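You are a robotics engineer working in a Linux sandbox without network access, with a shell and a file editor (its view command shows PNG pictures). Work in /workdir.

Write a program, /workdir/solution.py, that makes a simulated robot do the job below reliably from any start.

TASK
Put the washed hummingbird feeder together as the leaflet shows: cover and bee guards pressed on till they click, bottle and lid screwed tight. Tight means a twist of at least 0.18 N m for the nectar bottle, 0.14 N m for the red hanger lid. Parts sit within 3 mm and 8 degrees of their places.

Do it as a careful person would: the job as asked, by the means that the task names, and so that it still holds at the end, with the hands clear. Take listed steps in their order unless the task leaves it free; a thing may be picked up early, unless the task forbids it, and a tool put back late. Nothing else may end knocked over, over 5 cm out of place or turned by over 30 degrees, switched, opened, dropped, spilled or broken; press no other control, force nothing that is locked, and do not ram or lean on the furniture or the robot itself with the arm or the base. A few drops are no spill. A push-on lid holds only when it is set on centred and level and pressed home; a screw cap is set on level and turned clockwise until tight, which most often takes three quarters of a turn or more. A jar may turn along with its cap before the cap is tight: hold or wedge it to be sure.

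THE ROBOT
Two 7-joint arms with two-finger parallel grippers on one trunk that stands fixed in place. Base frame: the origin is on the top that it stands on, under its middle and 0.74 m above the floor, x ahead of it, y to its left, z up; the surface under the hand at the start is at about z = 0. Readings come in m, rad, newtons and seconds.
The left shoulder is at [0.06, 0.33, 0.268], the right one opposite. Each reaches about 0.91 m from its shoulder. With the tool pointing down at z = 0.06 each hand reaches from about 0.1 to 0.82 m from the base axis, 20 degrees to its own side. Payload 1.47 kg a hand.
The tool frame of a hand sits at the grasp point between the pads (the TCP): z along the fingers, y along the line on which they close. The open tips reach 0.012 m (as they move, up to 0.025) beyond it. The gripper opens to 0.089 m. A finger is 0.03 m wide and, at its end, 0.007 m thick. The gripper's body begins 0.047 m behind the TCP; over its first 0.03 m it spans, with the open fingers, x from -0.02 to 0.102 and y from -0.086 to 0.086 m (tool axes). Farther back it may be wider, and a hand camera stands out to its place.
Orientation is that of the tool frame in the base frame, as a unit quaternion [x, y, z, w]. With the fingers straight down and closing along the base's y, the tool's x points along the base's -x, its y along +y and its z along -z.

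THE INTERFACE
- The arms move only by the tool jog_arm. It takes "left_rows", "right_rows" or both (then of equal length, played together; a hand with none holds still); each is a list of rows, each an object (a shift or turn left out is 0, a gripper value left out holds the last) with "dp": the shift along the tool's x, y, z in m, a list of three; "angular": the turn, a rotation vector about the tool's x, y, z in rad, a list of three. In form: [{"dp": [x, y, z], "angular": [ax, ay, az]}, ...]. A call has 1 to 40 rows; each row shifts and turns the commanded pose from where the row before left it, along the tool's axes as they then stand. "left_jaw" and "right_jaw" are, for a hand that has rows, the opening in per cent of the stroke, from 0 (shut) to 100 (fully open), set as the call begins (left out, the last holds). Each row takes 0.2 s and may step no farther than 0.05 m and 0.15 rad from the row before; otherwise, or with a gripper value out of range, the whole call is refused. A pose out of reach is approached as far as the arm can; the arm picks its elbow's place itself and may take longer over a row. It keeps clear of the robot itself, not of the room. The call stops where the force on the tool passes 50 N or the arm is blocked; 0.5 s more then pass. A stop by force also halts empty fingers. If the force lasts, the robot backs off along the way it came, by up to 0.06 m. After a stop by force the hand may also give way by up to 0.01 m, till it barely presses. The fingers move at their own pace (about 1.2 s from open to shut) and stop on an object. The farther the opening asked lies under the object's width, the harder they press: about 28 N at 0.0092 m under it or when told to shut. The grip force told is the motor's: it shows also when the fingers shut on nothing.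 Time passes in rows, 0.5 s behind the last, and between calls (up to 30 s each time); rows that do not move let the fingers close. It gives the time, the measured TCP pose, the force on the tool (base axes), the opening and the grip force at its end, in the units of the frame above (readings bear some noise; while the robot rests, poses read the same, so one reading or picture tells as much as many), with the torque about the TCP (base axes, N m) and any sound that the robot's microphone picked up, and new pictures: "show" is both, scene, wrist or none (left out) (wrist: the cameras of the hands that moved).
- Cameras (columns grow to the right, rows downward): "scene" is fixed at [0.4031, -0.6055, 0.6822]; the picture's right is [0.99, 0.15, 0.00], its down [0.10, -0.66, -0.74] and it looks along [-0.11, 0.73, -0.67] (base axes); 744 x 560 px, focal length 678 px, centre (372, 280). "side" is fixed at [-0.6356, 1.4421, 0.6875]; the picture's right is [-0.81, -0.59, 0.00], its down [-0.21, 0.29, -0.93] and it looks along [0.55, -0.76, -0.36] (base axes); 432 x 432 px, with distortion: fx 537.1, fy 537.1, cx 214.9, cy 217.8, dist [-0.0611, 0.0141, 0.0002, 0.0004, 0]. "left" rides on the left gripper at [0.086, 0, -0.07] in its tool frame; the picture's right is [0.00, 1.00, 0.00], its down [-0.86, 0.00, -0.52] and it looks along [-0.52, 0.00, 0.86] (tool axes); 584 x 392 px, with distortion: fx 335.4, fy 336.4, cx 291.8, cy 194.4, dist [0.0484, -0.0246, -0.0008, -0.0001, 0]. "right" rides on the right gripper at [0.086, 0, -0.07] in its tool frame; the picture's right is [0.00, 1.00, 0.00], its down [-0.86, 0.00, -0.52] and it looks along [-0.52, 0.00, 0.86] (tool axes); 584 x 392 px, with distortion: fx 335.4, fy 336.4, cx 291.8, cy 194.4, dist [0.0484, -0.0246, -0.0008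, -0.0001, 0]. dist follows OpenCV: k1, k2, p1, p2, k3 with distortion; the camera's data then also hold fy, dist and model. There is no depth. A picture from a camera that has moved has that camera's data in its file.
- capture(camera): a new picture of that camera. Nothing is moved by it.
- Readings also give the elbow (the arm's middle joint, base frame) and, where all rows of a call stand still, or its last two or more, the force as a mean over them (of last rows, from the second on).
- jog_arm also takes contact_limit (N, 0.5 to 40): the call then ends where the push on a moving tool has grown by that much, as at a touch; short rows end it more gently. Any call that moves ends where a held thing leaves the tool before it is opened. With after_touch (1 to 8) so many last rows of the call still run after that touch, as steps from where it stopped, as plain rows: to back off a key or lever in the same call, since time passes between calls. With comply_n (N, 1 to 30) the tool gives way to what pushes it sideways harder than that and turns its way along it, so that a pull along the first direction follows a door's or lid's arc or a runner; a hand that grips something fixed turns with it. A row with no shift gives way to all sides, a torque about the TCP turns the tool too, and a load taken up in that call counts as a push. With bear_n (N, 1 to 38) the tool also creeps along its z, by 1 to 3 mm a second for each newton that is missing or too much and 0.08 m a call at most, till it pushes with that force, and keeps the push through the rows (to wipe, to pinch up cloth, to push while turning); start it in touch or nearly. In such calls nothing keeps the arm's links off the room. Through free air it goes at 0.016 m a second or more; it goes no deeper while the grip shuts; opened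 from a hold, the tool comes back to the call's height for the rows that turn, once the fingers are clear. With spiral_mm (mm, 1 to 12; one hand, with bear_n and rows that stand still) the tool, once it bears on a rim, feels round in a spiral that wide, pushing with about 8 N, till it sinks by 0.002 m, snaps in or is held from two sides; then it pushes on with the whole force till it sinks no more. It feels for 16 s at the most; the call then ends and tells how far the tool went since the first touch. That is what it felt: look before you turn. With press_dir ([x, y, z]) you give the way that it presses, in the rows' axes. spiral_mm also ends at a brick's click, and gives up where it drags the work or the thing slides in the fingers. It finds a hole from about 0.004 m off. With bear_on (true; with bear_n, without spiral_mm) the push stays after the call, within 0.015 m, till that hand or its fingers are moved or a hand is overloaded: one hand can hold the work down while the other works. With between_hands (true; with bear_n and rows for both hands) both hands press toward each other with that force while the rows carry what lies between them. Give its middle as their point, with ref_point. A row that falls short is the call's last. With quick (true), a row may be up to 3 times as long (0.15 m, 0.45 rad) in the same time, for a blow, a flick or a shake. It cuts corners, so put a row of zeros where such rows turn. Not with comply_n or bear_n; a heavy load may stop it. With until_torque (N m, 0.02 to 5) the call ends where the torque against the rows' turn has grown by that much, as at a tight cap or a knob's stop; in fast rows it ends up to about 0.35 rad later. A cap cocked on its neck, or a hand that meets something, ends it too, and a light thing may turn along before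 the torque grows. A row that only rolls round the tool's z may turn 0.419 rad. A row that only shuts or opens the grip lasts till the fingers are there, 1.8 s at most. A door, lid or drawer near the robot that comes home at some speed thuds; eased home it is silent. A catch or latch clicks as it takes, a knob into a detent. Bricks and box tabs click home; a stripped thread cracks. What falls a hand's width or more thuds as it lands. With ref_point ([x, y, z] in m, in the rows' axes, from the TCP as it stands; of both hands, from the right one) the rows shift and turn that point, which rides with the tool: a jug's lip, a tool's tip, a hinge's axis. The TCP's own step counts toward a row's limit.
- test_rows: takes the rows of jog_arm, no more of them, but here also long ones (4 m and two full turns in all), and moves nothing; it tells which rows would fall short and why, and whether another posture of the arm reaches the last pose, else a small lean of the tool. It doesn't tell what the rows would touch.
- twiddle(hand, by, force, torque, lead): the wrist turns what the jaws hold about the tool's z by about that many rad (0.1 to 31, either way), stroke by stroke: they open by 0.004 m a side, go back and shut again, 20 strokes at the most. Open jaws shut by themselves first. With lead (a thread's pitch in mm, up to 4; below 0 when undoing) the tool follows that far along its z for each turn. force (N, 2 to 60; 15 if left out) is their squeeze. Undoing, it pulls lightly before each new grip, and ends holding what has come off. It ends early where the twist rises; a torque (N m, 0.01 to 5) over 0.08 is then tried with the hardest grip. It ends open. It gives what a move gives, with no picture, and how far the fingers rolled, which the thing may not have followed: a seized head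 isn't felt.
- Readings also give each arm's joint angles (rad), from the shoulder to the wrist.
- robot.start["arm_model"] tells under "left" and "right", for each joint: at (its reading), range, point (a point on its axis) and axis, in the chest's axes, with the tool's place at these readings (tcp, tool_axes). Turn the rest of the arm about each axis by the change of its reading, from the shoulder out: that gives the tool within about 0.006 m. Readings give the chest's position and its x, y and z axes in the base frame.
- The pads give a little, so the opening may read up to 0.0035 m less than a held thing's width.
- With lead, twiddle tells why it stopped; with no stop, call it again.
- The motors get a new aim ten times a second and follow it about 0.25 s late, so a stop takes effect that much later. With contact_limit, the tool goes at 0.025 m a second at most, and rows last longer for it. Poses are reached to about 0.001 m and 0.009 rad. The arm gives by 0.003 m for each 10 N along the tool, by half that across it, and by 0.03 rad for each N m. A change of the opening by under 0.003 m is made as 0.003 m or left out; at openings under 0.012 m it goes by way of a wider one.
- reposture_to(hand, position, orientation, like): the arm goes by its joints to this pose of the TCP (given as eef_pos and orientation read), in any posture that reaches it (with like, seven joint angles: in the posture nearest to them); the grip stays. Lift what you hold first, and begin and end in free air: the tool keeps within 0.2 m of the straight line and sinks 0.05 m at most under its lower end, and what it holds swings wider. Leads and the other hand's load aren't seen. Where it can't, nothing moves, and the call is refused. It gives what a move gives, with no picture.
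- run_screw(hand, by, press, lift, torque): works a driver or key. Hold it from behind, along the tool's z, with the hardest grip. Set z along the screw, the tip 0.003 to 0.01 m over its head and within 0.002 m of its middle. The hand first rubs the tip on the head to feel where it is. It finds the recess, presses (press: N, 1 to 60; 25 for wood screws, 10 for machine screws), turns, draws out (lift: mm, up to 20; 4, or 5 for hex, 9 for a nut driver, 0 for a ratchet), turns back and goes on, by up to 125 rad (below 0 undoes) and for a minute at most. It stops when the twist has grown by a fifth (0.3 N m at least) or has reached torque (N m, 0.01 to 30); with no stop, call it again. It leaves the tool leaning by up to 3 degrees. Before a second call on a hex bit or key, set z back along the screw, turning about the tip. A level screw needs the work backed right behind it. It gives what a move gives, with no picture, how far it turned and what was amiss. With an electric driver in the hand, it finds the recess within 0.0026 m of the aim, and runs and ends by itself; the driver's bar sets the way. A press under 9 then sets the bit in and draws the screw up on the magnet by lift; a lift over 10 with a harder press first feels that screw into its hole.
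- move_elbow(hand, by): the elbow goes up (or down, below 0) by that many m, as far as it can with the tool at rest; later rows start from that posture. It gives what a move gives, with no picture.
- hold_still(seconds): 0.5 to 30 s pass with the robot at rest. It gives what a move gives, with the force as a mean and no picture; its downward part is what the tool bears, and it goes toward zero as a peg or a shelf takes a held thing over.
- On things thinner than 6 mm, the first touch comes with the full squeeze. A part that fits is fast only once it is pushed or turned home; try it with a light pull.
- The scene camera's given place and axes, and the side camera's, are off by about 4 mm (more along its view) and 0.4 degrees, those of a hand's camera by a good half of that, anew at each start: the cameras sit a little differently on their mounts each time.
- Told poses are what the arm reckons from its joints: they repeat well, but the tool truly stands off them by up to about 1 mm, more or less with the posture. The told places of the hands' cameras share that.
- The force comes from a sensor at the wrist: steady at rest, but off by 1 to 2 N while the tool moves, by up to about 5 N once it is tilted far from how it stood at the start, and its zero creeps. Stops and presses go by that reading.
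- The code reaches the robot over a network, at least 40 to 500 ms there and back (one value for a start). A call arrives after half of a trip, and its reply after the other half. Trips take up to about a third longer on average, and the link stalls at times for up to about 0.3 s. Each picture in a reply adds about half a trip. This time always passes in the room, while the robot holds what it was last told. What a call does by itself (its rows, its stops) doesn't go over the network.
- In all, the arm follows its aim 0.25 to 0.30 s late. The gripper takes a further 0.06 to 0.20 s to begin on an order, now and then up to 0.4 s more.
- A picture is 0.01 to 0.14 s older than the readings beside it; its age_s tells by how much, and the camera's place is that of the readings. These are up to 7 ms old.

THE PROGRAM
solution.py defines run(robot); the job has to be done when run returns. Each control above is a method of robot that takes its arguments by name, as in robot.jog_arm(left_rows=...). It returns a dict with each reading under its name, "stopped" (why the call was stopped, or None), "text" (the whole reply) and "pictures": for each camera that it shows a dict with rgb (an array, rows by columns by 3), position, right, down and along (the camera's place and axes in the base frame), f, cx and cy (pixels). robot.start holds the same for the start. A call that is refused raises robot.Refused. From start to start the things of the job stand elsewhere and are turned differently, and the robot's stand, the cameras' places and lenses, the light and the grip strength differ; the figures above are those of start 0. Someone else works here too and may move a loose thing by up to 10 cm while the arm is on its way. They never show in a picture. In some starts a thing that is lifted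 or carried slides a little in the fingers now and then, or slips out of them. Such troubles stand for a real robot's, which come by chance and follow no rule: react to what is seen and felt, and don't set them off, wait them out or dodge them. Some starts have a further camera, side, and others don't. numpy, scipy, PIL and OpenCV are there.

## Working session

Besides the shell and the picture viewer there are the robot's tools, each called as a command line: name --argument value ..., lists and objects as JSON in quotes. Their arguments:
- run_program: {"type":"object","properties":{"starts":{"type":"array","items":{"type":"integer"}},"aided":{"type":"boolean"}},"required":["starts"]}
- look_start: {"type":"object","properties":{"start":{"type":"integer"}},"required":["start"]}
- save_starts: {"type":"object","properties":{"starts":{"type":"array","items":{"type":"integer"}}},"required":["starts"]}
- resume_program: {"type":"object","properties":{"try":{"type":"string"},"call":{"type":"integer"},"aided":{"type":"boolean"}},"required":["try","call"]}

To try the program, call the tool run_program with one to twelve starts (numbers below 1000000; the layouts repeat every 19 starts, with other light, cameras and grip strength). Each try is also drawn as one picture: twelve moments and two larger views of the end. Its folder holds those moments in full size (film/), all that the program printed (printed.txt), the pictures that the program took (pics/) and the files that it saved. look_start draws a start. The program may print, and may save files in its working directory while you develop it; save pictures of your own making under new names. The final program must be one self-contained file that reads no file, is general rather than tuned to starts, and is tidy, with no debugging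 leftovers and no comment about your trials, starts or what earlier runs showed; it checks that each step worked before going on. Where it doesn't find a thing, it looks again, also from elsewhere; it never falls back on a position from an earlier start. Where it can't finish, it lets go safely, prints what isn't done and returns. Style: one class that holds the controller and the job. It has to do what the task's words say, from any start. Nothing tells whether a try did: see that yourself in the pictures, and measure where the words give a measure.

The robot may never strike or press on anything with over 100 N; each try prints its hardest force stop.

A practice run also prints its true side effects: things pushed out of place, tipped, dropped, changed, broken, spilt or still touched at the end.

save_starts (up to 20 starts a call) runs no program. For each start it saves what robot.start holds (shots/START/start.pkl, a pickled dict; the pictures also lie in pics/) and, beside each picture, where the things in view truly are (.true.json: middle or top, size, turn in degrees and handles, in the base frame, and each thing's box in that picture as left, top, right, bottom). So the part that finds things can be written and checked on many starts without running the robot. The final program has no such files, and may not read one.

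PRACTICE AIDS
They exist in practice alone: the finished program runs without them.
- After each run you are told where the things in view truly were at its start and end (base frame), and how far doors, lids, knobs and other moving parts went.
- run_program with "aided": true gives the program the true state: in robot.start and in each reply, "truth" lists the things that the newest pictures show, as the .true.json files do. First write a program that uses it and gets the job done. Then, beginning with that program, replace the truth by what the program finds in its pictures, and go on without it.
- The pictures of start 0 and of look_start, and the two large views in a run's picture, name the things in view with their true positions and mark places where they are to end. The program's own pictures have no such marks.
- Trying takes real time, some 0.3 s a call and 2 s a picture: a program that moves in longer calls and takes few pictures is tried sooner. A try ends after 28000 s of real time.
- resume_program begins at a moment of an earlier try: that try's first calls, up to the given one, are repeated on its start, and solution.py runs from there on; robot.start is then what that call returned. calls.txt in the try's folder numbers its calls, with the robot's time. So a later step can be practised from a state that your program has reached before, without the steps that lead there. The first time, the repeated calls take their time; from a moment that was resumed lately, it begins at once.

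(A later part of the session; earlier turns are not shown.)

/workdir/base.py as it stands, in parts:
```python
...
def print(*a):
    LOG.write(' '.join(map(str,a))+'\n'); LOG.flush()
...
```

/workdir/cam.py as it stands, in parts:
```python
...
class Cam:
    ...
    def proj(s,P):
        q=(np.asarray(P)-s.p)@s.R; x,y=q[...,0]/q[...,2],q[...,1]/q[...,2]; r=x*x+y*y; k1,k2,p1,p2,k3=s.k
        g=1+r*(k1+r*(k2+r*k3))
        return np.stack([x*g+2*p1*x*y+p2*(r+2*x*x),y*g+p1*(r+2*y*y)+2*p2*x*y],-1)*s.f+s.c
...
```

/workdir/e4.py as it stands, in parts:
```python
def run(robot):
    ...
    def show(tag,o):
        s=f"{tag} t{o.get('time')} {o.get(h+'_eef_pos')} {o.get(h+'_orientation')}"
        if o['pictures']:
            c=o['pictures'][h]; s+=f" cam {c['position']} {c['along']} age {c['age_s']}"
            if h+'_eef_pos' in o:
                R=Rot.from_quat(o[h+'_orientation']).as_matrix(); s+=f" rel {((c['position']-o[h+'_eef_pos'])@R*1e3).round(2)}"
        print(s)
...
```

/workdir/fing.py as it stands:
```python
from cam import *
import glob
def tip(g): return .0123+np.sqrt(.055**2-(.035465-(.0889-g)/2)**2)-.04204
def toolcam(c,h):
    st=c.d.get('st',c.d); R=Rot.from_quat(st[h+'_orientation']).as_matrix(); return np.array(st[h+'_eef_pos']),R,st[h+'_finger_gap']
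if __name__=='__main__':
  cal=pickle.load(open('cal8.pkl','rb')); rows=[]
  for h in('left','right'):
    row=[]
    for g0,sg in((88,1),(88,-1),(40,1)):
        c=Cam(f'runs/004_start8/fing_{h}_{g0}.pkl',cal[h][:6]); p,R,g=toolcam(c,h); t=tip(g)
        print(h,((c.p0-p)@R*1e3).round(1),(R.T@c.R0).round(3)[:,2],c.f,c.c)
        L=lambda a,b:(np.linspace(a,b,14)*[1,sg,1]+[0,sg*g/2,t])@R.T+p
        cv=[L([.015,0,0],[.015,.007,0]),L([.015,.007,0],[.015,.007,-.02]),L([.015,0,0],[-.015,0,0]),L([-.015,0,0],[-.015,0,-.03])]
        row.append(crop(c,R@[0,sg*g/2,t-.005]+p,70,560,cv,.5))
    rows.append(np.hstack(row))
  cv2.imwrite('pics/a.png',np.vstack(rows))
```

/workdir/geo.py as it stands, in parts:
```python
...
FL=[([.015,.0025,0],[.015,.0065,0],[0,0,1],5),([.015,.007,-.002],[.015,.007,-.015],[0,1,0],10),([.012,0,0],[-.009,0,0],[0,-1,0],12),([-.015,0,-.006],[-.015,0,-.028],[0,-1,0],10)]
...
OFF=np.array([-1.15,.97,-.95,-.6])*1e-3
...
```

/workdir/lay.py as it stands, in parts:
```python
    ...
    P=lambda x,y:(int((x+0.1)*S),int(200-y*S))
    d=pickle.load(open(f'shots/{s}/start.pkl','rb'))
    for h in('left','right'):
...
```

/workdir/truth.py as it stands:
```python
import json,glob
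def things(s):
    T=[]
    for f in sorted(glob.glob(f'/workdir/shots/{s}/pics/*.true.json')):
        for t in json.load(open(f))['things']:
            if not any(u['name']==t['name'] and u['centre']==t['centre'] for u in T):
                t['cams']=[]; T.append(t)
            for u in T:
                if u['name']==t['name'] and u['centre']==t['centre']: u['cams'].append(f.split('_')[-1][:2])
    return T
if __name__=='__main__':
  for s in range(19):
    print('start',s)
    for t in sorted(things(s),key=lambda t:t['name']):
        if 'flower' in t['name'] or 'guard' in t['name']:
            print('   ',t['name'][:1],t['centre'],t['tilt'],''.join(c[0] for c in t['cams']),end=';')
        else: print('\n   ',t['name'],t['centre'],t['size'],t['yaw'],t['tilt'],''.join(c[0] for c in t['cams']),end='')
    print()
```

View /workdir/pics/a.png

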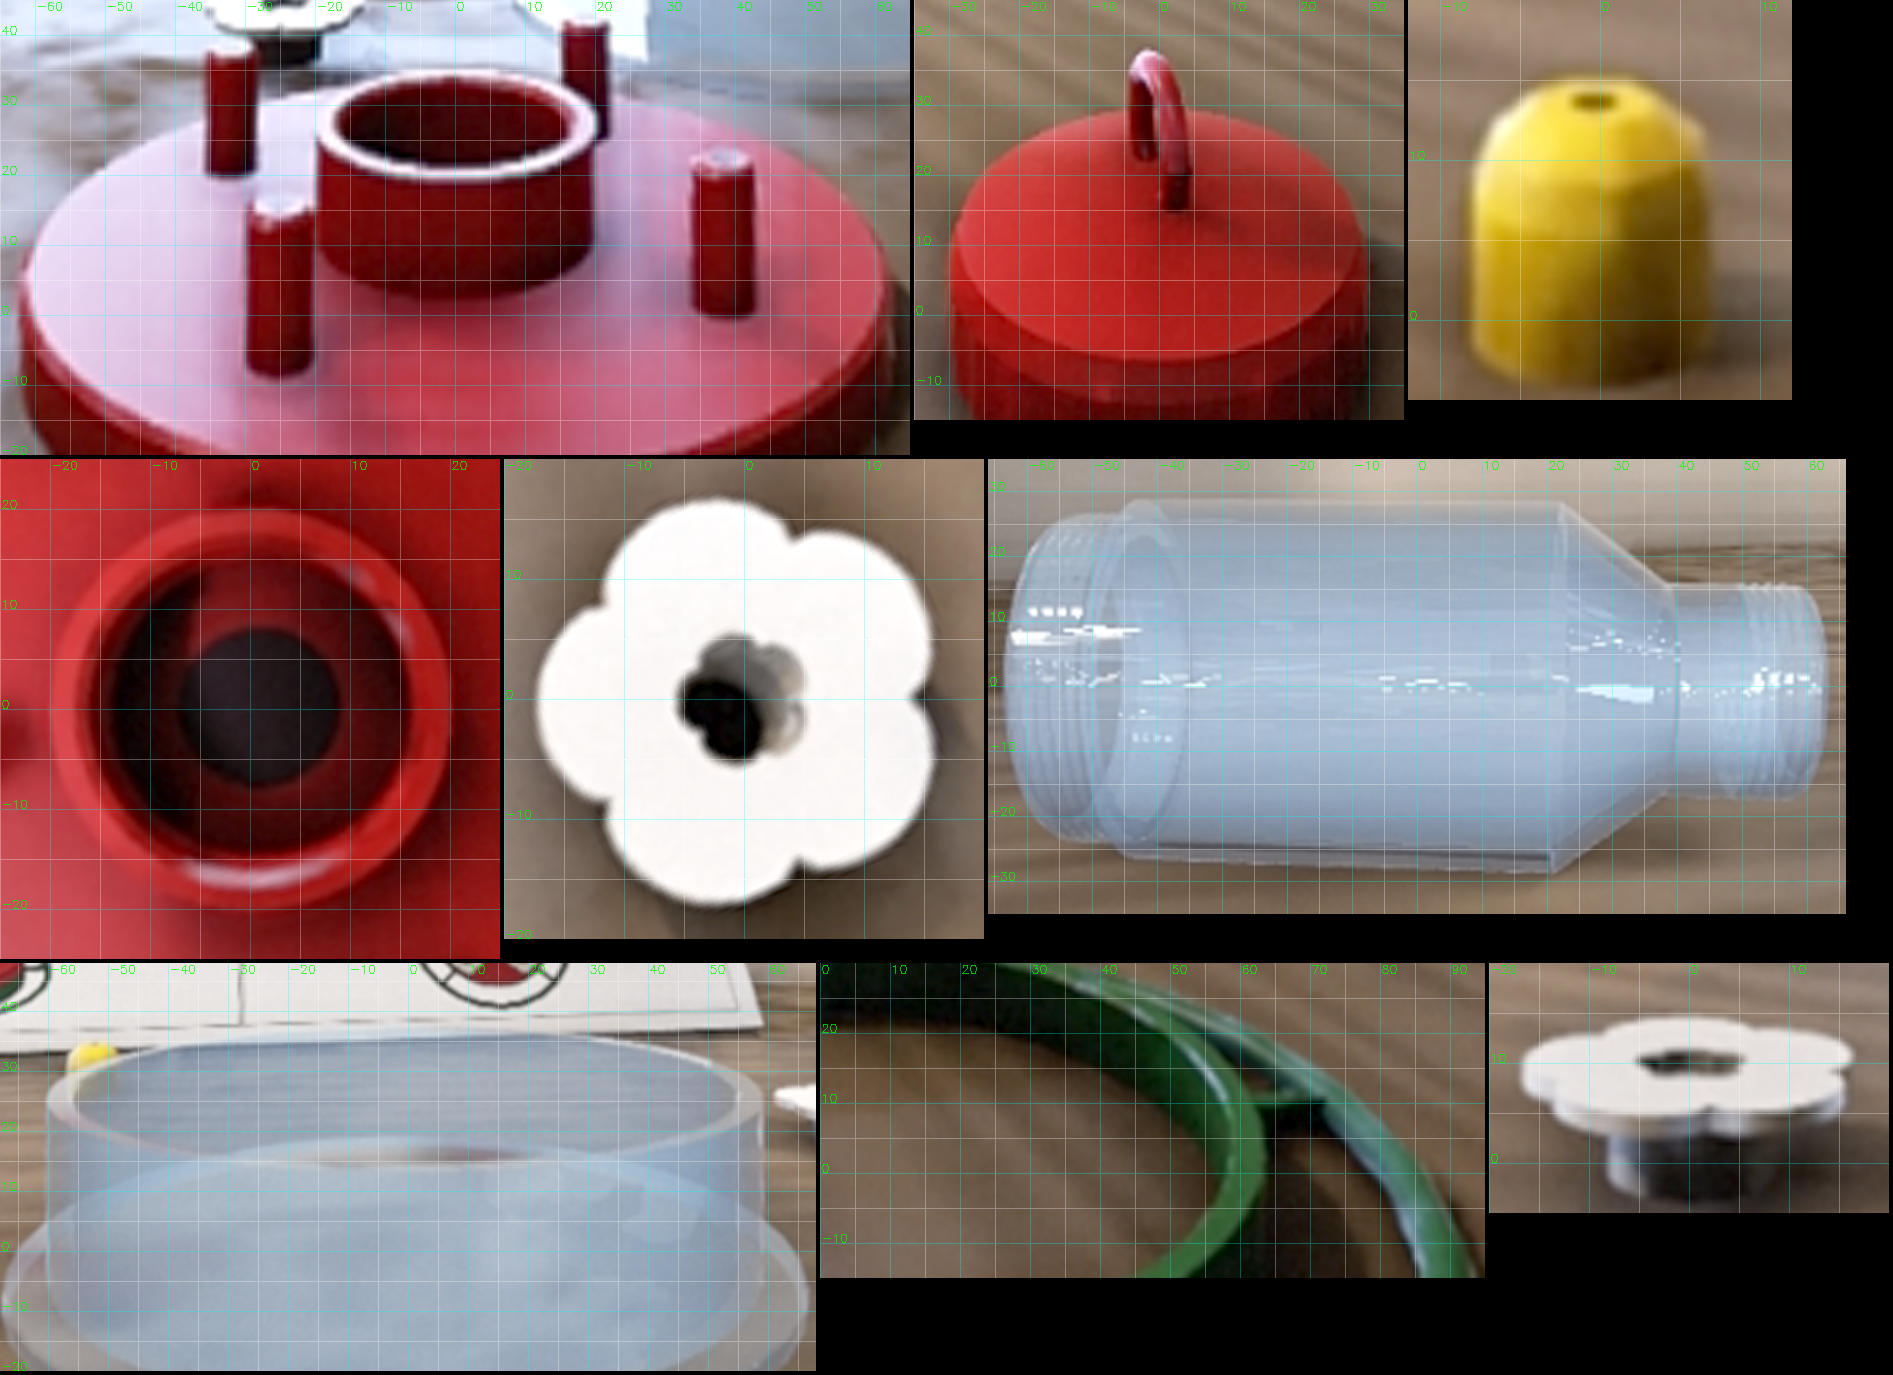

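```bash
cd /workdir
python3 - <<'E'
import pickle,numpy as np,cv2
from cam import *
from truth import things
for s in(4,6,9,13,14,15):
    d=pickle.load(open(f'shots/{s}/start.pkl','rb')); print(s,d['left_elbow'],d['right_elbow'],[ (t['centre'],t['yaw']) for t in things(s) if t['name']=='leaflet'])
# rectify the leaflet
ims=[]
for s,cam in((6,'scene'),(0,None)):
    t=[t for t in things(s) if t['name']=='leaflet'][0]; a=np.radians(t['yaw']); u=np.array([np.cos(a),np.sin(a),0]); v=np.array([-u[1],u[0],0])
    c=Cam(pickle.load(open(f'shots/{s}/start.pkl','rb'))['pictures'][cam]) if cam else Cam('runs/002_start0/v00.pkl')
    o=np.array(t['centre'])*[1,1,0]-v*.0965; up=v*np.cos(np.radians(63))+[0,0,np.sin(np.radians(63))]
    U,V=np.meshgrid(np.arange(-240,240,.5),np.arange(320,-20,-.5)); q=c.proj(o+(U[...,None]*u+V[...,None]*up)*1e-3).astype(np.float32)
    im=cv2.remap(c.rgb[...,::-1],q[...,0],q[...,1],cv2.INTER_CUBIC)
    for x in range(-200,201,50): cv2.line(im,(2*(x+240),0),(2*(x+240),999),(255,200,0)); cv2.putText(im,str(x),(2*(x+240),12),0,.45,(255,0,255))
    for y in range(0,301,50): cv2.line(im,(0,2*(320-y)),(999,2*(320-y)),(255,200,0)); cv2.putText(im,str(y),(0,2*(320-y)),0,.45,(255,0,255))
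    ims.append(im)
cv2.imwrite('pics/a.png',np.hstack(ims))
E
```

```text
4 [0.002, 0.3901, 0.554] [0.0931, -0.401, 0.5549] [([0.508, 0.378, 0.133], -2.0)]
6 [0.021, 0.379, 0.559] [0.078, -0.4602, 0.5349] [([0.505, 0.374, 0.133], 0.0)]
9 [0.0049, 0.401, 0.552] [0.0848, -0.4447, 0.5411] [([0.474, 0.35, 0.133], 0.0)]
13 [0.0479, 0.39, 0.5591] [0.091, -0.4139, 0.552] [([0.519, 0.335, 0.133], -4.0)]
14 [0.014, 0.3919, 0.555] [0.0832, -0.451, 0.5391] [([0.424, 0.363, 0.133], 1.0)]
15 [0.0651, 0.3411, 0.565] [-0.0099, -0.4021, 0.5481] [([0.654, -0.366, 0.133], 175.0)]
```

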